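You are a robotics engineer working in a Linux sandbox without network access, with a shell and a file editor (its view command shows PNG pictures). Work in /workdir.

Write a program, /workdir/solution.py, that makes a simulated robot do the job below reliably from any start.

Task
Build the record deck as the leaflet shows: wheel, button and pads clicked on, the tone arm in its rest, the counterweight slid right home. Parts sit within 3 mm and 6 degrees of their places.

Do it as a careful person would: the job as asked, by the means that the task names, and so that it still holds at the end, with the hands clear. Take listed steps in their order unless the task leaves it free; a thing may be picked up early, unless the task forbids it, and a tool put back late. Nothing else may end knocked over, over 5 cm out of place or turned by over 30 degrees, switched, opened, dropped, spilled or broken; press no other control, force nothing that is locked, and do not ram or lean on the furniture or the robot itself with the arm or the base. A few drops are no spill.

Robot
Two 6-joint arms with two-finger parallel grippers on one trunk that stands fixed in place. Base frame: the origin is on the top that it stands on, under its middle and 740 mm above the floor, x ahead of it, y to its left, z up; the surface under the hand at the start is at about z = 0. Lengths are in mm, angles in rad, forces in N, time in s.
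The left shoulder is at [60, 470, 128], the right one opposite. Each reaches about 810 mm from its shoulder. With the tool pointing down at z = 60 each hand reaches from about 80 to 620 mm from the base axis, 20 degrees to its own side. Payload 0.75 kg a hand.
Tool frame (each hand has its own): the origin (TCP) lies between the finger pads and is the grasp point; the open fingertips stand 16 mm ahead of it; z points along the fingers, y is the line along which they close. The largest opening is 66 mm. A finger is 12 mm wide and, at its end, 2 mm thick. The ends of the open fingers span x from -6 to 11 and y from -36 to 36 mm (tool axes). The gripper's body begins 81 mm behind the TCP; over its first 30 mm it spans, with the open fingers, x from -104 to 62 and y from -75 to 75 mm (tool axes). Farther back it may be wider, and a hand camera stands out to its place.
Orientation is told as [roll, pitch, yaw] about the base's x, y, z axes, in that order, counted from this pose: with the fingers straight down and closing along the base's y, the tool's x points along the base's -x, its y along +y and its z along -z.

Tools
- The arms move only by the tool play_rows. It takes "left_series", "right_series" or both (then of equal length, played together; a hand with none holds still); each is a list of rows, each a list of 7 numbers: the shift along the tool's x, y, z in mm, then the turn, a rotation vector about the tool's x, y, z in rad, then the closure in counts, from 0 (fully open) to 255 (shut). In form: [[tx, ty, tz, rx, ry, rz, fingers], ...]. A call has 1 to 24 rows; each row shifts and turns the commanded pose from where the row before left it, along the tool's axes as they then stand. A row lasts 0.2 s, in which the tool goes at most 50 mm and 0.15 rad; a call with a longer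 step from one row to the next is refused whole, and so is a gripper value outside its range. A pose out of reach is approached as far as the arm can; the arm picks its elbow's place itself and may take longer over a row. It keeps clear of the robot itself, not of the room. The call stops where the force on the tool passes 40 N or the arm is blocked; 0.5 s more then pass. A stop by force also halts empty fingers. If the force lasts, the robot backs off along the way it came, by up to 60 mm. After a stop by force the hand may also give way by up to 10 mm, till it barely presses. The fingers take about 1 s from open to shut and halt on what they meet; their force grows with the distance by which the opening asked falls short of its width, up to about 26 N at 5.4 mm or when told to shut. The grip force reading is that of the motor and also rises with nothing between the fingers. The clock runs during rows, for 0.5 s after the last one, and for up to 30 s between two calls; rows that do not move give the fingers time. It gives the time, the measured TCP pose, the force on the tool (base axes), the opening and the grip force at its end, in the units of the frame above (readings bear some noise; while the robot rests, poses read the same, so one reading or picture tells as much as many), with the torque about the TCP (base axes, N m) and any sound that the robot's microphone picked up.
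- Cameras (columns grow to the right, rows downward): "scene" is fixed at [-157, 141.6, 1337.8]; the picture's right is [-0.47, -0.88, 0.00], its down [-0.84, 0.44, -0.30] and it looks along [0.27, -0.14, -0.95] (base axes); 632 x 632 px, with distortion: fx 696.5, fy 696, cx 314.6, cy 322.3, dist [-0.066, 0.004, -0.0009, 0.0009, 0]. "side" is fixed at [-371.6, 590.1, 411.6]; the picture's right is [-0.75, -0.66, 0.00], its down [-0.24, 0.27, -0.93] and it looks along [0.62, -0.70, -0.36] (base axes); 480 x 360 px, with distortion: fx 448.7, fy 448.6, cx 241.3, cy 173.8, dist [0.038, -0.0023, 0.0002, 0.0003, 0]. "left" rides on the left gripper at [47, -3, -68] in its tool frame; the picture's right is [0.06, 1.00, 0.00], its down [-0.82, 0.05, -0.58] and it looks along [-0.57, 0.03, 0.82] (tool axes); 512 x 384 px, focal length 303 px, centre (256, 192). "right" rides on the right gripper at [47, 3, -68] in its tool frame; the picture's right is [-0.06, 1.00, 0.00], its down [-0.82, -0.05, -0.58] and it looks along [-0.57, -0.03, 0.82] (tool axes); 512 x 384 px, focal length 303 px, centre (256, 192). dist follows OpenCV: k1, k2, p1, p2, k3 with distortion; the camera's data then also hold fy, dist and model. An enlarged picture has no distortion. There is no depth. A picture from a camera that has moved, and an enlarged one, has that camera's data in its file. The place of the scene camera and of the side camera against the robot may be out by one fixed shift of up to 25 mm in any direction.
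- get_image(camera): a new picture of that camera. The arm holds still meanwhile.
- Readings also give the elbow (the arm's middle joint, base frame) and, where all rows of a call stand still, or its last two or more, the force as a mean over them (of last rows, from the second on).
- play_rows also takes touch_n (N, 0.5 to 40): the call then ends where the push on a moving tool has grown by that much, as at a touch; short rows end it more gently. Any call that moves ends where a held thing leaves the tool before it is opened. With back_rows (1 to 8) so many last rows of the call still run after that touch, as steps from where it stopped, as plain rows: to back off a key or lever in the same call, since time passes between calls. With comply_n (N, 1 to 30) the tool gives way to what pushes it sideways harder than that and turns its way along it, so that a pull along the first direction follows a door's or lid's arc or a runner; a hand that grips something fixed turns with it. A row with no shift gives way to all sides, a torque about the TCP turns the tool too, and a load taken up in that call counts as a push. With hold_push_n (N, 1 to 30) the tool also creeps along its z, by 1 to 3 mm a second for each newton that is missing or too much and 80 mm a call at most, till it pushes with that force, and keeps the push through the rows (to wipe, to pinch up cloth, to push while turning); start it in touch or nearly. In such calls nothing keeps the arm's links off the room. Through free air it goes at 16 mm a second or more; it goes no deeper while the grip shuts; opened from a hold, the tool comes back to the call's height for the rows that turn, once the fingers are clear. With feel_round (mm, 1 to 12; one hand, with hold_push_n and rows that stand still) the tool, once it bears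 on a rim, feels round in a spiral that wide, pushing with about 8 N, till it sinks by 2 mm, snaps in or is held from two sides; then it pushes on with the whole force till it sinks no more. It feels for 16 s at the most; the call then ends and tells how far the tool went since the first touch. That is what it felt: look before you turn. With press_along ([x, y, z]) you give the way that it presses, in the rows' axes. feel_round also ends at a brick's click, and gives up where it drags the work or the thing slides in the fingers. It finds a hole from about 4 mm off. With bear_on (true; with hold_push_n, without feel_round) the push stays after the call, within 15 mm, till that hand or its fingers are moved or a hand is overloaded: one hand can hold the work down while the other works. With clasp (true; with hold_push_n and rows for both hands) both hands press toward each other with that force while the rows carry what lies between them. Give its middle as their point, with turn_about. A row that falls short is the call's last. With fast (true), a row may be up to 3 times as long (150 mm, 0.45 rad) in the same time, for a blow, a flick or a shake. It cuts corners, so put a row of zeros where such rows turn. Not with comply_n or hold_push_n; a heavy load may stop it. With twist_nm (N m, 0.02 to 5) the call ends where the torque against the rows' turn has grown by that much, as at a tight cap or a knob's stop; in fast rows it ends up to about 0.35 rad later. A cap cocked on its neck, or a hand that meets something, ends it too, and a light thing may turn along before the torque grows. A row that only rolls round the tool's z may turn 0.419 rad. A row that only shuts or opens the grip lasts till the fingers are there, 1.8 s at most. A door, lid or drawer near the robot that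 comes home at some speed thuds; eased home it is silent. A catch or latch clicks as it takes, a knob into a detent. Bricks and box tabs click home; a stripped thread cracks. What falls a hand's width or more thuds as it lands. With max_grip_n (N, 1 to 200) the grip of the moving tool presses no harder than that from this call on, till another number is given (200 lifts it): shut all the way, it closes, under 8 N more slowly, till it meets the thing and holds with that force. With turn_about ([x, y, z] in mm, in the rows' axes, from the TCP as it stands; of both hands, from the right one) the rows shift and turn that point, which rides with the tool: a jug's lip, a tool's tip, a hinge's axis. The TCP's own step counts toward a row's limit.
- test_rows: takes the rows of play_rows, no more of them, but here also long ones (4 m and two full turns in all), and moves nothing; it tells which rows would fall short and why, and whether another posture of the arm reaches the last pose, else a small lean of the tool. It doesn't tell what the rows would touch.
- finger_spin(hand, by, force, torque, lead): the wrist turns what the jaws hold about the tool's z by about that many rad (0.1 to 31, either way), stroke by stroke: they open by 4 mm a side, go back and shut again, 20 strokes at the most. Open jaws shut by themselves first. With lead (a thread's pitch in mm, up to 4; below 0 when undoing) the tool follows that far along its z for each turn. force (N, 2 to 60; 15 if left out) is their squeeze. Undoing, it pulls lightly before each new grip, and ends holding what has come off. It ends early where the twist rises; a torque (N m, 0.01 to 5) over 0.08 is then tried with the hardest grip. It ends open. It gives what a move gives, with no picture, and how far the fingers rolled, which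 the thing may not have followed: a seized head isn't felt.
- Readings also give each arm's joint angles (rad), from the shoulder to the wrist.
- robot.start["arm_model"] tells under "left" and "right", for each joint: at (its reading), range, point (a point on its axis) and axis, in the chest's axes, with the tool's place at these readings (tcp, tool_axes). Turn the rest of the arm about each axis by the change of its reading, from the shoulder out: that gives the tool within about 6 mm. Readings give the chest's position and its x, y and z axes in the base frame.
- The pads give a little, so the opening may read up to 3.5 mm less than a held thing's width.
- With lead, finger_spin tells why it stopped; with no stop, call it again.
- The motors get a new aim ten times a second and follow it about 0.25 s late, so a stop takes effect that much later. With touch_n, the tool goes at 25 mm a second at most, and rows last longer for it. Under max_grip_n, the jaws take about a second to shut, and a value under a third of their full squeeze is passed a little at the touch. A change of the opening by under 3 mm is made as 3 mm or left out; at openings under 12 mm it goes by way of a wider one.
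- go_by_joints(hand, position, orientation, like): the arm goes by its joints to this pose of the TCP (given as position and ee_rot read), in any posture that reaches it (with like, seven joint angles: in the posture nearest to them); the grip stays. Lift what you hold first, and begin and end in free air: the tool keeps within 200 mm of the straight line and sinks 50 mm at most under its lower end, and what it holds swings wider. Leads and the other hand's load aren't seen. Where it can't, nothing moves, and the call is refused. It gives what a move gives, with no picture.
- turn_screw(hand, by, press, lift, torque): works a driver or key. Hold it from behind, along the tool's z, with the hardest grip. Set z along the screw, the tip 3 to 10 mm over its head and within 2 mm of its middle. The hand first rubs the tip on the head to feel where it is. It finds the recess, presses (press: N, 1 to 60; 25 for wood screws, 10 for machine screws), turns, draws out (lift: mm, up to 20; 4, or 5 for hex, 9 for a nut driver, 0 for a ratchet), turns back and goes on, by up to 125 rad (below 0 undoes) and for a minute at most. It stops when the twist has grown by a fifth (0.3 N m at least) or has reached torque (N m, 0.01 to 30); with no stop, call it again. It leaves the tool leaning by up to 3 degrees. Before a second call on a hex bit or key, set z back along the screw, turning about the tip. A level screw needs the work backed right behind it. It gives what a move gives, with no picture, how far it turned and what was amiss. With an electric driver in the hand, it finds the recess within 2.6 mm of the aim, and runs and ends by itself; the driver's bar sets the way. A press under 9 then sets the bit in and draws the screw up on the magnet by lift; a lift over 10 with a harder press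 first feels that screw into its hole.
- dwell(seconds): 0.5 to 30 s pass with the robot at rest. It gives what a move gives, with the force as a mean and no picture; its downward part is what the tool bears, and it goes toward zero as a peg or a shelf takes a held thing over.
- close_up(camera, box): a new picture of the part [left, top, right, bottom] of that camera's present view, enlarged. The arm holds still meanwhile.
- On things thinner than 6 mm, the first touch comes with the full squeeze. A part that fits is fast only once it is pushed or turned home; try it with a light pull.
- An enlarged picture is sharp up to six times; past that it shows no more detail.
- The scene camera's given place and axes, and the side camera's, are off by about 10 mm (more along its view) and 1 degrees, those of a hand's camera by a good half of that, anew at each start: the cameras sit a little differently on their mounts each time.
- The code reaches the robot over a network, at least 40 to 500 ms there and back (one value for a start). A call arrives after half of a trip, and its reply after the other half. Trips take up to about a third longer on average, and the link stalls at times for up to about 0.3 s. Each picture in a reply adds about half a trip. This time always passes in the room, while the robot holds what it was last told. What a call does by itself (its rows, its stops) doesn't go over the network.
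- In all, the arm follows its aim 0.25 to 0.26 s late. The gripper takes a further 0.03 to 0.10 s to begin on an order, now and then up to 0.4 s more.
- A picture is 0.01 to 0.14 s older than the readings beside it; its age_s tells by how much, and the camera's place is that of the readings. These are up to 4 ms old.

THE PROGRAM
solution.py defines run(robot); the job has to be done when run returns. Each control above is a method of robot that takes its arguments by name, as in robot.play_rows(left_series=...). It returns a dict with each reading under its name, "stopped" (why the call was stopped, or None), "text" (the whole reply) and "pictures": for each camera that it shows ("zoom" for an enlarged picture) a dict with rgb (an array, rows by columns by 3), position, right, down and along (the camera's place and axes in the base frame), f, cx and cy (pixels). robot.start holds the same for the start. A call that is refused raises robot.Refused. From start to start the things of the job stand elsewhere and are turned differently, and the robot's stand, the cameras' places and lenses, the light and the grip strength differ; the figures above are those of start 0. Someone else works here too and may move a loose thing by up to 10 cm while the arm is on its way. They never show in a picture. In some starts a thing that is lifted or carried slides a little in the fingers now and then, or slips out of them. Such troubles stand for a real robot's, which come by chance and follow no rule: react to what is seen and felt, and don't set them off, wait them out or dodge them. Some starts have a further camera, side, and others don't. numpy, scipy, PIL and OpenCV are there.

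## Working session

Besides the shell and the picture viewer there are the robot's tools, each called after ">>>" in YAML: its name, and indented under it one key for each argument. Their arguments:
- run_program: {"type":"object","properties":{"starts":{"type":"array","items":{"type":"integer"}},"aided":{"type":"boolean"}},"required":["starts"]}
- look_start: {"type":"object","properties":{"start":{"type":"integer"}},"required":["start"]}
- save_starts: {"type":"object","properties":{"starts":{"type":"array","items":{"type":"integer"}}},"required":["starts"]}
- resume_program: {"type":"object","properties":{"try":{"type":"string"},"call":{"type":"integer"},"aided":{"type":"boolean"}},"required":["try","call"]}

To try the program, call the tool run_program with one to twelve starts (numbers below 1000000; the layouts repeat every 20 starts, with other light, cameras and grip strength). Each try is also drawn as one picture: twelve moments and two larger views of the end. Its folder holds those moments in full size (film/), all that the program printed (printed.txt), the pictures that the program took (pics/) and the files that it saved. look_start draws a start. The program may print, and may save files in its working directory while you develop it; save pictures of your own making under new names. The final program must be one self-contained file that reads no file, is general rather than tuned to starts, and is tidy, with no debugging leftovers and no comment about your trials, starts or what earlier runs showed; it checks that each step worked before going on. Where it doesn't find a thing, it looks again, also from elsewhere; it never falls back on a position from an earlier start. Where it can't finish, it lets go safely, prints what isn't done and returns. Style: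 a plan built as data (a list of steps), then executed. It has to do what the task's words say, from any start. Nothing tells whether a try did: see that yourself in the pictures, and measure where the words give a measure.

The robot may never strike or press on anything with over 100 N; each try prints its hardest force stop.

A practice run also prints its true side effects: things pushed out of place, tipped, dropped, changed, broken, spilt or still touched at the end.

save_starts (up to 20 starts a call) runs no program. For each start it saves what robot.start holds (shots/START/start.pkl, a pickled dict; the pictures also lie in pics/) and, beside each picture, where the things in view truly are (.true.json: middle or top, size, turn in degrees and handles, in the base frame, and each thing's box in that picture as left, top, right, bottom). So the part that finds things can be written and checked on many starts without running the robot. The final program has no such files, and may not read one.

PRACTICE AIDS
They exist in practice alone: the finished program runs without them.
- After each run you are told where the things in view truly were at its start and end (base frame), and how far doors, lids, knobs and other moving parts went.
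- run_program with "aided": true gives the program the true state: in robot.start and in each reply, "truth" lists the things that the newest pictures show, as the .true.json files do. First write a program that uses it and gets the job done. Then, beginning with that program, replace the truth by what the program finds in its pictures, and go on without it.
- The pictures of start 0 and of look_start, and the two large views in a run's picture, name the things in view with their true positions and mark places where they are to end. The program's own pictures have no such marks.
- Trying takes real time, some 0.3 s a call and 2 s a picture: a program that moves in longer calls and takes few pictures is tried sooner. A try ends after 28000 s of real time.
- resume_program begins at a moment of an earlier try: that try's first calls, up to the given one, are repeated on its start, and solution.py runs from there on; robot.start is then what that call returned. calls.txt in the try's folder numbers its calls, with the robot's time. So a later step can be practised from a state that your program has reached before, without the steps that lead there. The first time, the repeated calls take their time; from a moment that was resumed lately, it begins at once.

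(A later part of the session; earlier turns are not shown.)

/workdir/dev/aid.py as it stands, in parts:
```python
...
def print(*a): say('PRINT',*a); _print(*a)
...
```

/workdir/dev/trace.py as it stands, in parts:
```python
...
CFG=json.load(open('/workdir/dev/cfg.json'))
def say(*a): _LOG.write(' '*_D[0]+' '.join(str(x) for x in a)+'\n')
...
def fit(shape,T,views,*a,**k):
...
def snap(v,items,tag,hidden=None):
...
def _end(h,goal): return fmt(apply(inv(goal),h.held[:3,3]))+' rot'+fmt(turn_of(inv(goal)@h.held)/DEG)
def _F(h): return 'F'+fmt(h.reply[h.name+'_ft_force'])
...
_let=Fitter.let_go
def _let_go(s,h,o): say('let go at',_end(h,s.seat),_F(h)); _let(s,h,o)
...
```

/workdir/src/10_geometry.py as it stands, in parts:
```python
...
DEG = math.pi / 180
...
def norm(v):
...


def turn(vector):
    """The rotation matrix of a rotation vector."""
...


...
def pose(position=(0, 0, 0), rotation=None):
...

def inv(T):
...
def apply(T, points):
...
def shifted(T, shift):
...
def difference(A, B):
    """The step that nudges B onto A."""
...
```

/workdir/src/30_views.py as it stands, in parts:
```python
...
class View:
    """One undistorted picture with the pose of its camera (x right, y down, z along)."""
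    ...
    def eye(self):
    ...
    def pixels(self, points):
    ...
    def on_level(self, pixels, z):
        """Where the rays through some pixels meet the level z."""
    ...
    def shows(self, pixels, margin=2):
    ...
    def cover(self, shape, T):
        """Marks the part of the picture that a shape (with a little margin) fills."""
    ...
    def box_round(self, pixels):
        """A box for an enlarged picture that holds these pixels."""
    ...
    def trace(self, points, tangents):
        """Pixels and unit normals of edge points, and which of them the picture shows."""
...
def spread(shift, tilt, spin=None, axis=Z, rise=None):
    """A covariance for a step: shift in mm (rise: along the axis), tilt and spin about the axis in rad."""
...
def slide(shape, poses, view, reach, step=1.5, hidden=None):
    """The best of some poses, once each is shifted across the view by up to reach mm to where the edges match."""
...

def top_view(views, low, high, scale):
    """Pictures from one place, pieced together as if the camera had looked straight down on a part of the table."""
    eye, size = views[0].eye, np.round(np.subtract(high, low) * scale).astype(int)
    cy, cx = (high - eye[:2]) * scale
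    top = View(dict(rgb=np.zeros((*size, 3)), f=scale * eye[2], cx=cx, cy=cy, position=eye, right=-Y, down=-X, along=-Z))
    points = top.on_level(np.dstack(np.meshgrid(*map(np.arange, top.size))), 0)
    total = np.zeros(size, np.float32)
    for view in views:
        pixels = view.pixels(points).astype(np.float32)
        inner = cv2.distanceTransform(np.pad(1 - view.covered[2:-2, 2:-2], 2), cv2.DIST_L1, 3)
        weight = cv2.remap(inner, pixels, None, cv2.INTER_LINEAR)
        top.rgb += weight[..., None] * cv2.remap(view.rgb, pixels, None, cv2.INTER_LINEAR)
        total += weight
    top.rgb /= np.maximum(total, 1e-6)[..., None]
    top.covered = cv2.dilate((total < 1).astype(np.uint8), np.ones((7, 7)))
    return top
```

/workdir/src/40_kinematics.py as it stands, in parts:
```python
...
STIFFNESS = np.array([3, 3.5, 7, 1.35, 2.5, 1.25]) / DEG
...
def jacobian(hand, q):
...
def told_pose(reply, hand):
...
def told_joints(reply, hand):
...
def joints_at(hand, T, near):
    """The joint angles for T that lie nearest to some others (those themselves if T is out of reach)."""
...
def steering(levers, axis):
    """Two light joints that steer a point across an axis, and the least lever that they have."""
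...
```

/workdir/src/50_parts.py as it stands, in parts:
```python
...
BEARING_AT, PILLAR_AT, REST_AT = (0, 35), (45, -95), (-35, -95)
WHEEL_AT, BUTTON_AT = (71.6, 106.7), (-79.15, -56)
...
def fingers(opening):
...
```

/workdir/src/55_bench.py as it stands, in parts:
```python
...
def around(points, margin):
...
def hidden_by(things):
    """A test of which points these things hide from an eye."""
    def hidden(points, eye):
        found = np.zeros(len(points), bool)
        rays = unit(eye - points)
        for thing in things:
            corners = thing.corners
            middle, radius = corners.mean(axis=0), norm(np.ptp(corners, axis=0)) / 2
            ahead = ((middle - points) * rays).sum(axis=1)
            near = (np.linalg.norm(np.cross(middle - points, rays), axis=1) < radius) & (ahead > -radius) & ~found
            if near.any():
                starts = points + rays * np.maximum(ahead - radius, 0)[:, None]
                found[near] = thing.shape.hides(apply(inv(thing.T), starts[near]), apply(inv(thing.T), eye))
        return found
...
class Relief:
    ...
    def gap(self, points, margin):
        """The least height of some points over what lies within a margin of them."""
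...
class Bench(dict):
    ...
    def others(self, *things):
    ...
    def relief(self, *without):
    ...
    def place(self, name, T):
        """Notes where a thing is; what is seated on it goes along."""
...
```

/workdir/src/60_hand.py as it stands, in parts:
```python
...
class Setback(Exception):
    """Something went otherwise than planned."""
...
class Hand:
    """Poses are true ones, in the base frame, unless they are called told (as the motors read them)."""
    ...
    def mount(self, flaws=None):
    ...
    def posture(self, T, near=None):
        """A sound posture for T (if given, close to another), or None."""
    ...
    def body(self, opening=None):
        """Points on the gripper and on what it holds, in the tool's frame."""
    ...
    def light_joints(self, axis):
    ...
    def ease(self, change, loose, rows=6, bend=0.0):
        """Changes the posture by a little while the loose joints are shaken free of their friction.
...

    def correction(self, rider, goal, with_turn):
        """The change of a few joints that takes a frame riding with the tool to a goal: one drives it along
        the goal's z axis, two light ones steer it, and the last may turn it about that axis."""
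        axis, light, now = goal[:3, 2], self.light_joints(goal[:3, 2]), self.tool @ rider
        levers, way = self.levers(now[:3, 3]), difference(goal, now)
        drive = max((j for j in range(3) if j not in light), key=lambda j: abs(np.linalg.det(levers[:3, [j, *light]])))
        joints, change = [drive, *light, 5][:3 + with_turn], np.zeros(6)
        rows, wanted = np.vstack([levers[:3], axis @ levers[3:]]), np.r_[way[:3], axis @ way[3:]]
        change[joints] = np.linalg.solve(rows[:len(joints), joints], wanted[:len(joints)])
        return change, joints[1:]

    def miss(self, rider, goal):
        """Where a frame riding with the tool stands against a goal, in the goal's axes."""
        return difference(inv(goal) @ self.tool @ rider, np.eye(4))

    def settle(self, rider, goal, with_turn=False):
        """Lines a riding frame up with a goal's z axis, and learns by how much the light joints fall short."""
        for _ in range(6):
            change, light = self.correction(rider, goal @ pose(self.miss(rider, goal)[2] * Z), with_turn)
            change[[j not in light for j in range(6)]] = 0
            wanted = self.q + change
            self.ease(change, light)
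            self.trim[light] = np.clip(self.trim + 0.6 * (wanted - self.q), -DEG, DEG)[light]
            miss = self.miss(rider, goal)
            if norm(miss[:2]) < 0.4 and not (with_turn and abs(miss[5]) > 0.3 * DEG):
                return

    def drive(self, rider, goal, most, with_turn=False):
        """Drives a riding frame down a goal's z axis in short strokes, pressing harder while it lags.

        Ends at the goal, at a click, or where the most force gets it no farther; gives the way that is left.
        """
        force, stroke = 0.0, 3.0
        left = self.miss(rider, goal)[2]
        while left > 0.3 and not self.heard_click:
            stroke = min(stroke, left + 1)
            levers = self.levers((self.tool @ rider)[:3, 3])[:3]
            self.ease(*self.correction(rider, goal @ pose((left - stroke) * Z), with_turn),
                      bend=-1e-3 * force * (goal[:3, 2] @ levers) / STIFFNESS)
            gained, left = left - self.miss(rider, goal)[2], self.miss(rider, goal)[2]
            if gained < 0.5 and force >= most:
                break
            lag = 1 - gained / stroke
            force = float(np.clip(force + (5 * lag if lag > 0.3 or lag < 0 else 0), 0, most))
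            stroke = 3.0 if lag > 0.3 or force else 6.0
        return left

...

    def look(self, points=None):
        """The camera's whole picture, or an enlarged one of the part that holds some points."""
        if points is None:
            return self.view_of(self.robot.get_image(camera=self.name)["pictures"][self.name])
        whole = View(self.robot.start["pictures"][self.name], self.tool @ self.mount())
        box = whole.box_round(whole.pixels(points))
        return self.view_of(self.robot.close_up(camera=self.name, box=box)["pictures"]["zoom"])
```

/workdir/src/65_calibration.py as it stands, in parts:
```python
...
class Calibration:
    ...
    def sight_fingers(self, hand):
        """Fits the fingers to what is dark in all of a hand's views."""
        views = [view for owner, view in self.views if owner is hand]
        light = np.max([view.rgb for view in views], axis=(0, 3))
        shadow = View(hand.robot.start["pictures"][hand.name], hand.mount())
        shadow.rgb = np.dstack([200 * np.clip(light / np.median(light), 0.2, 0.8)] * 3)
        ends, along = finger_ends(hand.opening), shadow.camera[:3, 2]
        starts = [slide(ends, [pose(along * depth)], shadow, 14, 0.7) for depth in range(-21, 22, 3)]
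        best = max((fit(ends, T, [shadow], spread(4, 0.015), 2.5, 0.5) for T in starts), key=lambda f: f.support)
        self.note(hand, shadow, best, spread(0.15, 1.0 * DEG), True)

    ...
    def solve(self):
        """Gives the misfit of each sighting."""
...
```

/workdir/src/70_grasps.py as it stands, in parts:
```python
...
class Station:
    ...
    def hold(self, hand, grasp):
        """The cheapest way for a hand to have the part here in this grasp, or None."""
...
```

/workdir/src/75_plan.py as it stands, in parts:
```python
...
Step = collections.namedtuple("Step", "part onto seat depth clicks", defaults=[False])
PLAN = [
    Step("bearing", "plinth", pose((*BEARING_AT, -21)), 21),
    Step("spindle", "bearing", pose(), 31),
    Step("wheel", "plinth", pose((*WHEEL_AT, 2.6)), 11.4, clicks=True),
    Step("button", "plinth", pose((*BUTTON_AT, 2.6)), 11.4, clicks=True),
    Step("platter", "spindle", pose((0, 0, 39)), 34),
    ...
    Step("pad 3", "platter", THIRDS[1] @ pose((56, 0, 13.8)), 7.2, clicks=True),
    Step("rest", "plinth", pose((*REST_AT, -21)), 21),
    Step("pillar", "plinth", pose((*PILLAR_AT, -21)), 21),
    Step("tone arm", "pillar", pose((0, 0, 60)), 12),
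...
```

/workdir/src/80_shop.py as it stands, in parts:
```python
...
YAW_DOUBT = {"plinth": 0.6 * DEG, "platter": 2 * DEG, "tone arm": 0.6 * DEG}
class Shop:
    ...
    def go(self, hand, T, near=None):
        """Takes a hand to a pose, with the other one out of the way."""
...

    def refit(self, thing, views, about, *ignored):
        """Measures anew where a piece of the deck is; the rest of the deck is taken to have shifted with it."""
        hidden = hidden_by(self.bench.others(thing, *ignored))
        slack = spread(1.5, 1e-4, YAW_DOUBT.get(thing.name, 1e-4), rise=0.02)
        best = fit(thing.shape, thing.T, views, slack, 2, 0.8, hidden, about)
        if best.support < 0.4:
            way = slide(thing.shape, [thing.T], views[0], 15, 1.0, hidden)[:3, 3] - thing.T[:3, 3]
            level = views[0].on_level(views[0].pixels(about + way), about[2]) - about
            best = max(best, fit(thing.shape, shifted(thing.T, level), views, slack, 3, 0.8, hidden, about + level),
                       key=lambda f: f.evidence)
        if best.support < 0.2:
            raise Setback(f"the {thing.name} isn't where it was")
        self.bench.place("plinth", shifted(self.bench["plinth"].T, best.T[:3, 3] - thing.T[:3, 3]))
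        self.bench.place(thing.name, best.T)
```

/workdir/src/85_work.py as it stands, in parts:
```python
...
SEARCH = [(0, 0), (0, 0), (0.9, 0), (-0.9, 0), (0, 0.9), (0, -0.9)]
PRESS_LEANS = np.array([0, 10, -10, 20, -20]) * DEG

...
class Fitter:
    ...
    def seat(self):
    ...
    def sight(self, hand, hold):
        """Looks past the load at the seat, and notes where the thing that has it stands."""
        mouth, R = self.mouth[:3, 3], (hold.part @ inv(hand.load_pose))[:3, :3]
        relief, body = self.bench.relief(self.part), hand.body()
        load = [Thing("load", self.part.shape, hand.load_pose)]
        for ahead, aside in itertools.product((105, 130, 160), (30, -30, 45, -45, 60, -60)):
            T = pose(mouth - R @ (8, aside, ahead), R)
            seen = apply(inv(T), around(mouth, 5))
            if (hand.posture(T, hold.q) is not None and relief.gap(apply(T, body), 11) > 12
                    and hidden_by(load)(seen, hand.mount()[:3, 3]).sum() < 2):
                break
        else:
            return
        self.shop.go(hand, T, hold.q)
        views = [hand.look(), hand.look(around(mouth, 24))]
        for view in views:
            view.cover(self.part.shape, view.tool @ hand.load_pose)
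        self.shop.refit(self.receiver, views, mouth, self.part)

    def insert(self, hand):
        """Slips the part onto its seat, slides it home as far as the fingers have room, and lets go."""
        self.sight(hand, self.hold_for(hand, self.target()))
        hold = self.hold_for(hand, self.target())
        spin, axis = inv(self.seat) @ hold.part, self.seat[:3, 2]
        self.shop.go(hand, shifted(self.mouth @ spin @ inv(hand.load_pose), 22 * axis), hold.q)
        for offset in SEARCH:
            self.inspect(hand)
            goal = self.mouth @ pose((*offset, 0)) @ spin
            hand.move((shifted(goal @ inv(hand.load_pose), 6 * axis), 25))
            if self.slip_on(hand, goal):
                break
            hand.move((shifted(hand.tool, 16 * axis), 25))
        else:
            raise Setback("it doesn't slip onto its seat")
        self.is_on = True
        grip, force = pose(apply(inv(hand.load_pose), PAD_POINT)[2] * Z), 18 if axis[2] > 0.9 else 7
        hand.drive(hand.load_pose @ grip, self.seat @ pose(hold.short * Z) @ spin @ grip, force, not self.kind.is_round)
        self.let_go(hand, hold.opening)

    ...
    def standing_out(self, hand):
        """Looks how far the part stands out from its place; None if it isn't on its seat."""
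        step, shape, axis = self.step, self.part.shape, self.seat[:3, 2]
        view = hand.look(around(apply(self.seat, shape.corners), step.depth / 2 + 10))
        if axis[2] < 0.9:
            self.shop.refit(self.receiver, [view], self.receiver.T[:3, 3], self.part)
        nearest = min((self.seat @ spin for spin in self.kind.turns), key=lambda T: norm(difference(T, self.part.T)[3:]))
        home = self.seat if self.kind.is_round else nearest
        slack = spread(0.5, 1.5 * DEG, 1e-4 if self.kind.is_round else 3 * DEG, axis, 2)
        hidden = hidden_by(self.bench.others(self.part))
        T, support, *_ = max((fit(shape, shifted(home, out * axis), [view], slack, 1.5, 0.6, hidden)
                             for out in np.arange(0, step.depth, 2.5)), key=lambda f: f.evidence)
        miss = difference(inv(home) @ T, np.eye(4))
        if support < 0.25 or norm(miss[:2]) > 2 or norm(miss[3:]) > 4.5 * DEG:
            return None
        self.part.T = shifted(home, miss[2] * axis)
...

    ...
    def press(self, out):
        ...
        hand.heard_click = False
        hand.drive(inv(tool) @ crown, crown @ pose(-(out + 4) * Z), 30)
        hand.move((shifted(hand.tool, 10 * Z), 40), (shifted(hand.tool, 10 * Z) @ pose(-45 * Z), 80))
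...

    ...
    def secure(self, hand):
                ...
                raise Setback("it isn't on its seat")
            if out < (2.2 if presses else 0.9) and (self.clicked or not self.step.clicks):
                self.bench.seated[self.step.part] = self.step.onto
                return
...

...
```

```bash
cd /workdir; cut -c1-330 runs/033_start2/log.txt | head -40; sed -n 298,330p runs/033_start0/log.txt | cut -c1-300
```

```text
cal [0.9 1.8 1.2 1.6 1.4 0.7 1.4 0.8 1.  0.8 0.6 0.8 1.4 1.3] []
face #28   
lying wheel 0.77 low 8.1
== bearing clock 58.5
 confirm #32 s0.70 d(0.5 -0.2 0.4 0.2 -0.1 -0.0) v2  
 inspect #37 s0.64 h0 d(-0.2 -0.4 -0.2 -0.0 0.1 0.0) v3 open 22.8 
take #37  right cost 7.6 lean 12 w24 op42 short4 tool(0.6 0.0 35.2) 
refit #41 s0.60 d(-0.4 0.1 -0.0 -0.0 0.0 0.0) v5  
inspect #44 s0.56 h0 d(-0.0 -0.1 -0.0 -0.1 0.1 -0.0) v6 open 22.8 
 settle #48  (-0.5 -0.1 3.9) (-0.7 -0.0 4.7) (-0.1 0.2 3.6) 
 inspect #51 s0.49 h0 d(-0.1 -0.1 0.1 -0.0 0.1 0.0) v7 open 22.8 
slip_on #51  True (-0.8 -0.0 -1.3) (-0.5 0.1 -1.8) F(-1.4 -0.3 -0.6) 
drive #58  (0.1 -0.1 13.6) (0.1 -0.1 13.5)2 (0.0 -0.0 9.9)7 (1.4 -0.2 8.3)6 (0.6 0.0 6.8)8 (-0.7 0.2 0.5)11 (-0.3 0.1 0.2)5 F(2.8 4.9 10.7) 
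let go at (-0.7 -0.9 4.2) rot(-1.0 1.8 59.9) F(2.8 4.9 10.7)
standing_out #61 s0.71 d(-0.1 -0.4 5.4 -1.0 1.0 -0.0) v8 5.4 
 settle #66  (-0.1 0.0 6.8) 
  # 77 play_rows | stopped in row 7 (left hand): the force on the tool passed its limit at 41 N (the readings are from after the stop); the commanded pose is now the measured one
 drive #77  (-0.4 -0.1 11.1) (0.5 -0.0 10.0) (1.8 -0.2 10.0)4 (1.3 -0.2 7.5)9 (1.4 -0.0 6.3)9 (1.5 -0.4 4.4)12 (1.5 -0.4 4.4)14 (1.3 -0.4 4.4)19 (1.4 -0.4 4.4)24 (1.3 -0.3 4.4)29 (1.4 -0.4 4.4)30 F(0.9 -0.6 2.6) !! stopped in row 7 (left hand): the force on the tool passed its limit at 41 N (th
press #77   !! stopped in row 7 (left hand): the force on the tool passed its limit at 41 N (th
PRINT bearing: stopped in row 7 (left hand): the force on the tool passed its limit at 41 N (the readings are from after the stop); the commanded pose is now the measured one
Traceback (most recent call last):
  File "solution.py", line 1794, in run
    try: experiment(robot)
         ~~~~~~~~~~^^^^^^^
  File "solution.py", line 1837, in experiment
    if not f.run(CFG.get('attempts',2)):
           ~~~~~^^^^^^^^^^^^^^^^^^^^^^^
  File "solution.py", line 1677, in run
    hand = self.recover(keep=attempt % 2 == 1)
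  File "solution.py", line 1665, in recover
    self.let_go(hand, hand.opening + 10 * bool(hand.load))
    ~~~~~~~~~~~^^^^^^^^^^^^^^^^^^^^^^^^^^^^^^^^^^^^^^^^^^^
  File "solution.py", line 1787, in _let_go
    def _let_go(s,h,o): say('let go at',_end(h,s.seat),_F(h)); _let(s,h,o)
                                        ~~~~^^^^^^^^^^
  File "solution.py", line 1766, in _end
    def _end(h,goal): return fmt(apply(inv(goal),h.held[:3,3]))+' rot'+fmt(turn_of(inv(goal)@h.held)/DEG)
                                                 ^^^^^^
  File "solution.py", line 789, in held
    return self.tool @ self.load_pose
== weight clock 1172.2
 confirm #725 s0.66 d(-0.4 0.4 1.5 0.0 0.2 0.3) v132  
 inspect #730 s0.67 h0 d(0.2 -0.3 -0.6 0.0 -0.1 -0.2) v133 open 21.6 
take #730  right cost 10.3 lean 105 w23 op35 short0 tool(-11.7 0.0 8.0) 
refit #733 s0.62 d(-0.4 0.1 -0.0 -0.0 0.0 -0.4) v135  
inspect #736 s0.61 h0 d(0.0 -0.0 0.0 -0.0 -0.0 0.0) v136 open 21.6 
 settle #740  (-0.1 0.6 5.4) (0.3 0.3 5.0) (-0.0 0.1 5.1) 
 inspect #744 s0.60 h0 d(0.0 -0.0 -0.1 0.0 0.0 0.0) v137 open 21.6 
slip_on #744  True (-0.2 0.4 2.1) (-1.9 -0.2 -0.4) (-2.4 0.0 -2.6) F(0.2 -0.4 0.0) 
drive #749  (-1.0 -0.1 18.8) (-0.5 1.2 15.9)3 (-0.2 0.9 15.6)3 (0.2 -0.3 14.2)7 (-0.0 -1.0 14.0)7 F(7.7 -1.4 -2.7) 
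let go at (-2.0 0.3 14.4) rot(11.0 16.4 -3.1) F(7.7 -1.4 -2.7)
 refit #752 s0.65 d(0.8 0.1 -0.0 -0.0 0.0 1.2) v138  
standing_out #752 s0.06 d(-0.6 0.0 -0.1 0.0 1.5 0.6) v139 None 
PRINT weight: it isn't on its seat
located weight [ 429.8 -133.6    0. ]
 confirm #760 s0.81 d(0.6 0.7 1.9 0.0 0.0 0.0) v140  
 inspect #765 s0.63 h0 d(-0.2 -0.3 -0.7 0.4 0.1 -0.0) v141 open 21.6 
take #765  right cost 6.5 lean 12 w23 op41 short0 tool(5.3 0.0 16.4) 
 let go at (83.9 -340.5 4.6) rot(0.9 -89.8 -0.5) F(0.6 1.1 4.7)
 confirm #772 s0.64 d(-0.1 0.2 1.7 -0.0 -0.0 -0.0) v142  
set_down #772   
 confirm #775 s0.61 d(0.5 0.1 -0.5 -0.1 0.4 -0.0) v143  
 inspect #780 s0.60 h0 d(0.1 0.6 0.1 0.1 -0.2 -0.0) v144 open 21.8 
take #780  right cost 10.0 lean 138 w23 op41 short0 tool(-9.8 0.0 -0.4) 
refit #783 s0.45 d(0.6 0.1 0.0 0.0 0.0 0.2) v146  
inspect #786 s0.53 h0 d(-0.1 -0.0 -0.0 0.0 -0.2 -0.0) v147 open 21.8 
 settle #793  (2.0 -0.2 6.4) (2.2 -0.7 6.3) (2.1 -0.7 6.3) (2.1 -0.2 6.3) (2.0 0.4 6.1) (2.4 -0.4 6.0) 
 inspect #796 s0.46 h0 d(0.1 0.0 -0.0 -0.0 -0.0 -0.1) v148 open 21.8 
slip_on #796  True (0.6 -0.7 1.1) (-0.4 -0.6 -3.1) F(0.6 2.2 -0.9) 
drive #802  (-0.1 -0.4 17.1) (-0.6 -0.7 11.9) (-0.5 -3.0 10.3) (-0.5 -2.4 10.1)4 (-0.6 -1.8 9.4)7 (-0.7 -1.5 9.1)7 F(8.7 0.1 -1.7) 
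let go at (-1.7 -0.9 9.2) rot(8.0 10.5 11.1) F(8.7 0.1 -1.7)
 refit #805 s0.57 d(-0.1 -0.2 -0.0 -0.0 -0.0 0.4) v149  
standing_out #805 s0.75 d(14.5 0.4 -0.5 0.0 -0.3 -0.0) v150 14.5 
```

```bash
cd /workdir; cat > tmp/t.py <<'E'
exec(open('/workdir/dev/lib.py').read())
np.set_printoptions(precision=1)
def show(run,a,b):
    log=pickle.load(open(f'runs/{run}/calls.pkl','rb')); prev=None
    for i,(name,kw,r) in enumerate(log,1):
        if a<=i<=b and name=='play_rows':
            h='right'; T=told_pose(r,h); q=joints_at(h,T,told_joints(r,h))
            if prev is None:
                J=jacobian(h,q); print(run,'q',q/DEG,'tool z',T[:3,2].round(2),'y',T[:3,1].round(2),'steer',steering(J,X)); print(J[:3].round(0))
            else: print(i,(q-prev)/DEG,T[:3,3])
            prev=q
show('033_start0',738,749); show('033_start0',788,802)
E
python3 tmp/t.py; grep -A12 '== weight' runs/033_start{13,7}/log.txt | grep 'take\|settle\|slip\|drive\|let go' | cut -c20-300;  grep -A6 '== platter' runs/033_start13/log.txt | cut -c1-200
```

```text
033_start0 q [ 58.5  25.6  82.1 -21.   77.   61.9] tool z [ 0.3 -0.2 -0.9] y [-0.   1.  -0.2] steer ([0, 3], np.float64(64.17810484199984))
[[-353.  -18. -146. -166.  -90.    0.]
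 [ 298.  -29. -237.   77. -177.   -0.]
 [   0. -457. -273.  -66.   19.    0.]]
739 [-0.2 -0.1  0.1  0.5 -0.  -0.1] [ 357.9 -117.8   94.1]
740 [ 0.   0.  -0.1 -0.   0.2 -0. ] [ 358.  -117.9   94.4]
741 [-1.1 -0.5  0.   3.2 -0.2  0.1] [ 355.5 -118.3   94.4]
742 [-1.2 -0.6  0.1  3.2 -0.1 -0.1] [ 353.6 -119.1   96. ]
743 [-1.2 -0.3  0.   3.2 -0.1  0. ] [ 352.  -119.5   96.2]
745 [-1.3 -0.2  0.   3.2 -0.2 -0. ] [ 351.1 -119.8   95.6]
746 [-1.1 -0.1  0.1  3.3 -0.1 -0.1] [ 348.8 -119.2   94.7]
747 [-1.4 -0.1  0.1  3.  -0.1 -0.2] [ 349.  -120.2   94.4]
748 [ 0.   0.1 -0.1  0.   0.6  0.1] [ 347.7 -121.3   94.2]
749 [-0.  -0.1  0.  -0.1  0.1 -0.1] [ 347.5 -121.9   94.6]
033_start0 q [ 67.2  14.  112.1 -61.   48.9 105.9] tool z [ 0.7  0.  -0.7] y [-0.  1.  0.] steer ([3, 4], np.float64(111.74743144368533))
[[-351.  -14. -121.  -97.   44.    0.]
 [ 290.  -34. -289.  -43. -191.    0.]
 [   0. -436. -306. -106.   37.    0.]]
789 [-0.  -0.   0.   0.1  0.1  0.1] [ 350.3 -119.6   91.4]
790 [-0.  -0.  -0.   0.1 -0.  -0. ] [ 350.3 -119.6   91.5]
791 [-0.   0.  -0.1  0.1 -0.1 -0.1] [ 350.3 -119.1   91.5]
792 [-0.  -0.1 -0.   0.1 -0.2 -0.1] [ 350.1 -118.6   91.6]
793 [-0.1 -0.   0.1  0.1 -0.  -0. ] [ 350.1 -119.4   91.2]
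794 [-0.1 -1.  -0.   3.1 -0.3 -0. ] [ 345.5 -120.1   93.2]
795 [ 0.  -0.6 -0.1  2.2 -0.1  0.1] [ 341.6 -120.3   94.3]
797 [-0.  -0.4 -0.   1.5 -0.3  0.1] [ 339.1 -120.    94.5]
798 [-0.  -0.7  0.1  2.6 -0.2  0.4] [ 334.3 -120.6   95.2]
799 [-0.6 -0.6  0.1  2.3 -0.3 -0. ] [ 333.1 -123.    95.4]
800 [-0.3 -0.2  0.   0.9 -0.6 -0.2] [ 333.  -122.6   95.5]
801 [-0.3 -0.3  0.2  0.9 -0.8 -0.3] [ 332.5 -122.1   95.7]
802 [-0.3 -0.2 -0.1  1.2 -0.4 -0.5] [ 332.3 -122.    95.9]
g.txt-take #693  right cost 8.1 lean 75 w23 op41 short0 tool(9.3 0.0 5.4) 
g.txt- settle #705  (-0.7 0.0 5.2) (-0.6 0.6 5.1) (-0.1 0.5 5.0) (0.6 -0.5 4.6) (0.5 0.5 4.6) (1.6 -1.0 3.6) 
g.txt-slip_on #708  True (0.2 0.4 -0.8) (-0.2 0.3 -3.4) F(3.7 4.0 0.8) 
g.txt-drive #713  (0.0 0.1 16.6) (0.9 0.5 15.1) (2.1 -0.2 13.1)4 (2.6 -0.7 12.2)6 (2.4 -1.0 11.8)7 F(9.3 4.1 2.5) 
g.txt-let go at (-1.4 -0.9 12.0) rot(16.1 -19.6 -173.3) F(9.3 4.1 2.5)
.txt-take #761  right cost 7.7 lean 120 w23 op41 short0 tool(-9.1 0.0 4.2) 
.txt- settle #771  (0.5 0.6 6.5) (0.1 0.6 6.9) (0.0 0.1 6.8) 
.txt-slip_on #773  True (-1.0 0.1 -2.4) F(-0.4 -3.1 -1.7) 
.txt-drive #779  (-1.4 -0.4 17.6) (-0.7 0.3 11.5) (-0.9 -0.7 7.7) (-1.4 -1.0 6.7)2 (-0.1 1.4 1.1)5 (-1.2 0.2 -0.6)1 F(2.0 0.3 -1.6) 
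.txt-let go at (-1.9 0.6 -0.6) rot(4.4 8.1 3.1) F(2.0 0.3 -1.6)
== platter clock 349.2
 confirm #204 s0.78 d(0.8 0.1 1.0 -0.1 0.1 -0.1) v32  
 inspect #209 s0.73 h0 d(-0.4 0.2 -0.9 -0.1 -1.2 -0.3) v33 open 15.7 
take #209  left cost 3.5 lean 0 w15 op33 short0 tool(24.0 0.0 8.1) 
refit #213 s0.07 d(-0.1 2.0 0.0 0.0 -0.0 0.0) v35  !! the spindle isn't where it was
PRINT platter: the spindle isn't where it was
inspect #216 s0.73 h0 d(-0.1 0.0 -0.2 0.3 0.2 -0.0) v36 open 15.7 
```

```bash
cd /workdir; ls runs/033_start13/v03[4-9]*.jpg runs/033_start0/v04[0-5]*.jpg; python3 tmp/mont.py tmp/m.png 3 1 runs/033_start13/v03[45]*.jpg runs/033_start13/v038*.jpg runs/033_start0/v04[025]*.jpg
```

```text
runs/033_start0/v040_pad1_inspect.jpg
runs/033_start0/v041_platter_refit.jpg
runs/033_start0/v042_platter_refit.jpg
runs/033_start0/v043_pad1_inspect.jpg
runs/033_start0/v044_pad1_inspect.jpg
runs/033_start0/v045_pad1_standing_out.jpg
runs/033_start13/v034_spindle_refit.jpg
runs/033_start13/v035_spindle_refit.jpg
runs/033_start13/v036_platter_inspect.jpg
runs/033_start13/v037_spindle_refit.jpg
runs/033_start13/v038_spindle_refit.jpg
runs/033_start13/v039_platter_inspect.jpg
```

View /workdir/tmp/m.png

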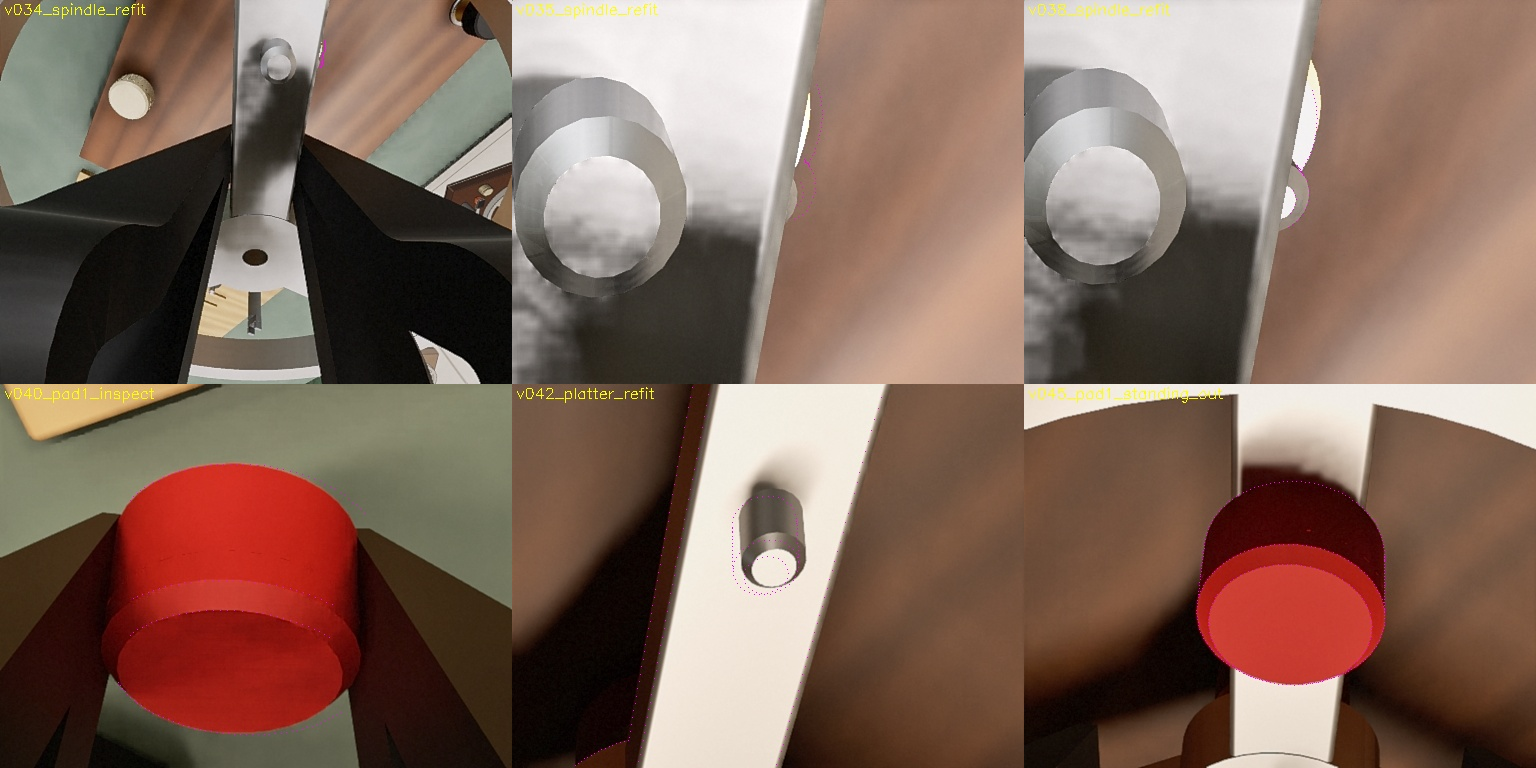

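```bash
cd /workdir; cat > tmp/ed.py <<'E'
def sub(path,old,new,count=1):
    s=open(path).read(); assert s.count(old)>=1,(path,old); open(path,'w').write(s.replace(old,new,count))
def between(path,start,end,new):
    s=open(path).read(); a=s.index(start); b=s.index(end,a) if end else len(s); open(path,'w').write(s[:a]+new+s[b:])
E
python3 - <<'E'
exec(open('/workdir/tmp/ed.py').read())
p='src/60_hand.py'
between(p,'    def correction(self','    def miss(self','''    def correction(self, rider, goal, with_turn, driving=True):
        """The change of a few joints that takes a frame riding with the tool to a goal: two light ones steer it,
        one may drive it along the goal's z axis, and the last may turn it about that axis."""
        light, now = self.light_joints(goal[:3, 2]), self.tool @ rider
        to_goal = np.kron(np.eye(2), goal[:3, :3].T)
        levers, way = to_goal @ self.levers(now[:3, 3]), to_goal @ difference(goal, now)
        drive = min((j for j in range(5) if j not in light),
                    key=lambda j: norm(np.linalg.solve(levers[:3, [*light, j]] + 1e-6 * np.eye(3), Z)))
        joints, rows = light + [drive] * driving + [5] * with_turn, [0, 1] + [2] * driving + [5] * with_turn
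        change = np.zeros(6)
        change[joints] = np.linalg.solve(levers[np.ix_(rows, joints)], way[rows])
        return change, light + [5] * with_turn

''')
sub(p,'''            change, light = self.correction(rider, goal @ pose(self.miss(rider, goal)[2] * Z), with_turn)
            change[[j not in light for j in range(6)]] = 0
''','''            change, light = self.correction(rider, goal, with_turn, driving=False)
''')
sub(p,'''            self.ease(*self.correction(rider, goal @ pose((left - stroke) * Z), with_turn),
                      bend=-1e-3 * force * (goal[:3, 2] @ levers) / STIFFNESS)
''','''            try:
                self.ease(*self.correction(rider, goal @ pose((left - stroke) * Z), with_turn),
                          bend=-1e-3 * force * (goal[:3, 2] @ levers) / STIFFNESS)
            except Setback as why:
                if "force" not in str(why):
                    raise
                break
''')
sub(p,'''    def look(self, points=None):''','''    def outlook(self):
        """A view in the tool's frame that marks what the fingers and the load hide from the camera."""
        view = View(self.robot.start["pictures"][self.name], self.mount())
        view.cover(fingers(self.opening), np.eye(4))
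        if self.load:
            view.cover(self.load.shape, self.load_pose)
        return view

    def look(self, points=None):''')
sub(p,'''        whole = View(self.robot.start["pictures"][self.name], self.tool @ self.mount())
        box = whole.box_round(whole.pixels(points))
''','''        whole = self.outlook()
        box = whole.box_round(whole.pixels(apply(inv(self.tool), points)))
''')
sub('src/65_calibration.py','shadow = View(hand.robot.start["pictures"][hand.name], hand.mount())\n','shadow = hand.outlook()\n        shadow.covered[:] = 0\n')
sub('src/55_bench.py','apply(inv(thing.T), eye))','apply(inv(thing.T), eye),\n                                                max(1, radius / 45))')

p='src/80_shop.py'
between(p,'    def refit(self',None,'''    def refit(self, thing, views, about, *ignored):
        """Measures anew where a piece of the deck is, in one view after another; the deck shifts with it."""
        hidden, yaw, T = hidden_by(self.bench.others(thing, *ignored)), YAW_DOUBT.get(thing.name, 1e-4), thing.T
        about = apply(inv(T), about)
        for view in views:
            slack, point = spread(1.5, 1e-4, yaw, rise=0.02), apply(T, about)
            best = fit(thing.shape, T, [view], slack, 2, 0.8, hidden, point)
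            if best.support < 0.4 and view is views[0]:
                turns = [T @ pose(rotation=turn(Z * k * yaw)) for k in range(-6, 7)]
                best = max(best, fit(thing.shape, level_with(T, slide(thing.shape, turns, view, 15, 1, hidden), view), [view],
                                     slack, 3, 0.8, hidden, point), key=lambda f: f.evidence)
            if best.support < 0.2:
                raise Setback(f"the {thing.name} isn't where it was")
            T, yaw = best.T, min(yaw, 0.2 * DEG)
        self.bench.place("plinth", shifted(self.bench["plinth"].T, T[:3, 3] - thing.T[:3, 3]))
        self.bench.place(thing.name, T)
''')
sub('src/30_views.py','def top_view(','''def level_with(other, T, view):
    """Pose T, shifted along the line of sight to the height of another."""
    return pose(view.on_level(view.pixels(T[:3, 3]), other[2, 3]), T[:3, :3])


def top_view(''')

p='src/85_work.py'
between(p,'        relief, body = self.bench.relief(self.part), hand.body()','        self.shop.go(hand, T, hold.q)','''        relief, body, outlook = self.bench.relief(self.part), hand.body(), hand.outlook()
        for ahead, aside in itertools.product((105, 130, 160), (30, -30, 45, -45, 60, -60, 80, -80)):
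            T = pose(mouth - R @ (8, aside, ahead), R)
            if (hand.posture(T, hold.q) is not None and relief.gap(apply(T, body), 11) > 12
                    and outlook.shows(outlook.pixels(apply(inv(T), around(mouth, 7)))).all()):
                break
        else:
            return
''')
sub(p,'''        hand.drive(hand.load_pose @ grip, self.seat @ pose(hold.short * Z) @ spin @ grip, force, not self.kind.is_round)
''','''        end = self.seat @ pose((hold.short or -GIVE * self.step.clicks) * Z) @ spin
        hand.drive(hand.load_pose @ grip, end @ grip, force, not self.kind.is_round)
''')
sub(p,'PRESS_LEANS =','GIVE = 12.0\nPRESS_LEANS =')
sub(p,'crown @ pose(-(out + 4) * Z), 30)','crown @ pose(-(out + GIVE) * Z), 26)')
sub(p,'''        if axis[2] < 0.9:
            self.shop.refit''','''        if step.onto in ("platter", "tone arm"):
            self.shop.refit''')
sub(p,'''            if out < (2.2 if presses else 0.9) and (self.clicked or not self.step.clicks):
                self.bench.seated''','''            if out < (2.2 if presses or self.clicked else 1.0) and (self.clicked or not self.step.clicks):
                self.part.T = shifted(self.part.T, -out * self.seat[:3, 2])
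                self.bench.seated''')
p='src/75_plan.py'
sub(p,'pose((*BEARING_AT, -21)), 21','pose((*BEARING_AT, -21.4)), 21.4')
sub(p,'Step("spindle", "bearing", pose(), 31)','Step("spindle", "bearing", pose((0, 0, 0.5)), 30.5)')
sub(p,'(*WHEEL_AT, 2.6)), 11.4','(*WHEEL_AT, 3.2)), 10.8'); sub(p,'(*BUTTON_AT, 2.6)), 11.4','(*BUTTON_AT, 3.2)), 10.8')
sub(p,'pose((*REST_AT, -21)), 21','pose((*REST_AT, -21.4)), 21.4'); sub(p,'pose((*PILLAR_AT, -21)), 21','pose((*PILLAR_AT, -21.4)), 21.4')
sub('dev/trace.py',"def _let_go(s,h,o): say('let go at',_end(h,s.seat),_F(h)); _let(s,h,o)","""def _let_go(s,h,o):
    if h.load: say('let go at',_end(h,s.seat),_F(h))
    _let(s,h,o)
_drive=Hand.drive
def _drive2(s,*a):
    r=_drive(s,*a)
    if CFG.get('drivepic'): snap(s.look(),[],'driven')
    return r
Hand.drive=_drive2""")
E
echo '{"pkl":1,"attempts":1,"drivepic":1,"skip":["wheel","button"]}' > dev/cfg.json; ./build.sh dev/world.py dev/trace.py dev/aid.py
```

```text
1873 solution.py
```

>>> run_program:
  starts: [0,13,2]
  aided: true

```text
start 0: the program ran to its end; ended at 479 s after 302 calls; force stops 0; side effects: none; picture: runs/034_start0/film.png
truly, at the start (base frame, mm): brass bearing middle [186.0, -220.0, 24.0], turned -107.0 degrees; platter spindle middle [419.0, -274.0, 45.0], turned -104.0 degrees; spoked platter middle [340.0, 250.0, 31.0], turned -90.0 degrees; arm pillar middle [434.0, -340.0, 44.0], turned 39.0 degrees; arm rest middle [395.0, -235.0, 44.0], turned -90.0 degrees; silver tone arm middle [306.0, -375.0, 30.0], turned -90.0 degrees; counterweight middle [357.0, -269.0, 19.0], turned 109.0 degrees; drive wheel middle [131.0, -294.0, 12.0], turned 165.0 degrees; cream start button middle [322.0, -310.0, 17.0], turned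 -84.0 degrees; red record pad middle [151.0, 316.0, 10.0], turned 73.0 degrees; red record pad middle [42.0, 289.0, 6.0], turned -117.0 degrees; red record pad middle [204.0, 147.0, 14.0], turned -2.0 degrees; record deck plinth middle [270.0, -30.0, 26.0], turned -90.0 degrees; leaflet middle [562.0, 11.0, 133.0], turned -90.0 degrees; parts board middle [300.0, -310.0, 17.0], turned -90.0 degrees; parts board middle [300.0, 250.0, 14.0], turned -90.0 degrees
truly, at the end (base frame, mm): brass bearing middle [270.0, 5.0, 32.0], turned -135.0 degrees; platter spindle middle [271.0, 5.0, 53.0], turned 3.0 degrees; spoked platter middle [272.0, 5.0, 66.0], turned -82.0 degrees; arm pillar middle [315.0, -125.0, 52.0], turned 75.0 degrees; arm rest middle [235.0, -125.0, 52.0], turned -90.0 degrees; silver tone arm middle [261.0, -125.0, 84.0], turned -90.0 degrees; counterweight middle [332.0, -125.0, 84.0], turned 90.0 degrees; drive wheel middle [131.0, -294.0, 12.0], turned 165.0 degrees; cream start button middle [322.0, -310.0, 17.0], turned -84.0 degrees; red record pad middle [151.0, 316.0, 10.0], turned 73.0 degrees; red record pad middle [328.0, 13.0, 73.0], turned 54.0 degrees; red record pad middle [414.0, 467.0, 6.0], turned -72.0 degrees; parts board middle [300.0, -310.0, 17.0], turned -90.0 degrees; parts board middle [300.0, 251.0, 14.0], turned -90.0 degrees
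pad 1: the left arm fell short
pad 3: the left arm has no clear way
seated ['bearing', 'spindle', 'platter', 'pad 2', 'rest', 'pillar', 'tone arm', 'weight']

start 13: the program ran to its end; ended at 564 s after 339 calls; force stops 0; side effects: none; picture: runs/034_start13/film.png
truly, at the start (base frame, mm): brass bearing middle [208.0, -161.0, 24.0], turned -78.0 degrees; platter spindle middle [418.0, -245.0, 45.0], turned 21.0 degrees; spoked platter middle [340.0, 300.0, 31.0], turned -90.0 degrees; arm pillar middle [328.0, -165.0, 44.0], turned -56.0 degrees; arm rest middle [402.0, -200.0, 44.0], turned -92.0 degrees; silver tone arm middle [309.0, -337.0, 30.0], turned -92.0 degrees; counterweight middle [341.0, -263.0, 19.0], turned 139.0 degrees; drive wheel middle [138.0, -209.0, 12.0], turned -30.0 degrees; cream start button middle [285.0, -266.0, 17.0], turned -92.0 degrees; red record pad middle [222.0, 314.0, 14.0], turned 32.0 degrees; red record pad middle [165.0, 298.0, 14.0], turned 93.0 degrees; red record pad middle [164.0, 229.0, 14.0], turned -27.0 degrees; record deck plinth middle [270.0, 20.0, 26.0], turned -90.0 degrees; parts board middle [305.0, -272.0, 17.0], turned -92.0 degrees; leaflet middle [564.0, 29.0, 133.0], turned -90.0 degrees; parts board middle [300.0, 300.0, 14.0], turned -90.0 degrees
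truly, at the end (base frame, mm): brass bearing middle [270.0, 55.0, 32.0], turned -75.0 degrees; platter spindle middle [270.0, 55.0, 52.0], turned 30.0 degrees; spoked platter middle [270.0, 55.0, 66.0], turned -94.0 degrees; arm pillar middle [302.0, -90.0, 49.0], turned -28.0 degrees; arm rest middle [235.0, -75.0, 52.0], turned 89.0 degrees; silver tone arm middle [309.0, -337.0, 30.0], turned -92.0 degrees; counterweight middle [341.0, -263.0, 20.0], turned 139.0 degrees; drive wheel middle [138.0, -209.0, 12.0], turned -30.0 degrees; cream start button middle [285.0, -266.0, 17.0], turned -92.0 degrees; red record pad middle [245.0, 105.0, 75.0], turned 11.0 degrees; red record pad middle [324.0, 50.0, 79.0], turned 151.0 degrees; red record pad middle [238.0, 9.0, 75.0], turned -35.0 degrees; parts board middle [300.0, 300.0, 14.0], turned -90.0 degrees; parts board middle [305.0, -272.0, 17.0], turned -92.0 degrees
pad 2: it isn't on its seat
pillar: it isn't on its seat
seated ['bearing', 'spindle', 'platter', 'pad 1', 'pad 3', 'rest']

start 2: the program ran to its end; ended at 693 s after 368 calls; force stops 0; side effects: none; picture: runs/034_start2/film.png
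truly, at the start (base frame, mm): brass bearing middle [200.0, -160.0, 16.0], turned 125.0 degrees; platter spindle middle [291.0, -144.0, 37.0], turned -46.0 degrees; spoked platter middle [374.0, 287.0, 31.0], turned -91.0 degrees; arm pillar middle [474.0, -246.0, 44.0], turned -102.0 degrees; arm rest middle [445.0, -185.0, 44.0], turned -90.0 degrees; silver tone arm middle [356.0, -325.0, 30.0], turned -90.0 degrees; counterweight middle [409.0, -290.0, 19.0], turned 155.0 degrees; drive wheel middle [237.0, -214.0, 20.0], turned -32.0 degrees; cream start button middle [385.0, -237.0, 17.0], turned 107.0 degrees; red record pad middle [236.0, 385.0, 14.0], turned 117.0 degrees; red record pad middle [204.0, 303.0, 14.0], turned 114.0 degrees; red record pad middle [208.0, 229.0, 14.0], turned -114.0 degrees; record deck plinth middle [320.0, 20.0, 26.0], turned -90.0 degrees; parts board middle [350.0, -260.0, 17.0], turned -90.0 degrees; leaflet middle [610.0, 20.0, 133.0], turned -90.0 degrees; parts board middle [334.0, 288.0, 14.0], turned -91.0 degrees
truly, at the end (base frame, mm): brass bearing middle [320.0, 55.0, 32.0], turned 103.0 degrees; platter spindle middle [319.0, 53.0, 53.0], turned -19.0 degrees; spoked platter middle [319.0, 53.0, 66.0], turned 157.0 degrees; arm pillar middle [365.0, -75.0, 52.0], turned -45.0 degrees; arm rest middle [285.0, -75.0, 52.0], turned 89.0 degrees; silver tone arm middle [311.0, -76.0, 84.0], turned -89.0 degrees; counterweight middle [382.0, -75.0, 84.0], turned -89.0 degrees; drive wheel middle [237.0, -213.0, 20.0], turned 57.0 degrees; cream start button middle [385.0, -237.0, 17.0], turned 107.0 degrees; red record pad middle [285.0, 97.0, 77.0], turned 82.0 degrees; red record pad middle [374.0, 60.0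, 77.0], turned 6.0 degrees; red record pad middle [271.0, 15.0, 44.0], turned -106.0 degrees; parts board middle [333.0, 288.0, 14.0], turned -91.0 degrees; parts board middle [350.0, -260.0, 17.0], turned -90.0 degrees
pad 2: the platter isn't where it was
pad 3: it isn't on its seat
seated ['bearing', 'spindle', 'platter', 'pad 1', 'rest', 'pillar', 'tone arm', 'weight']
```

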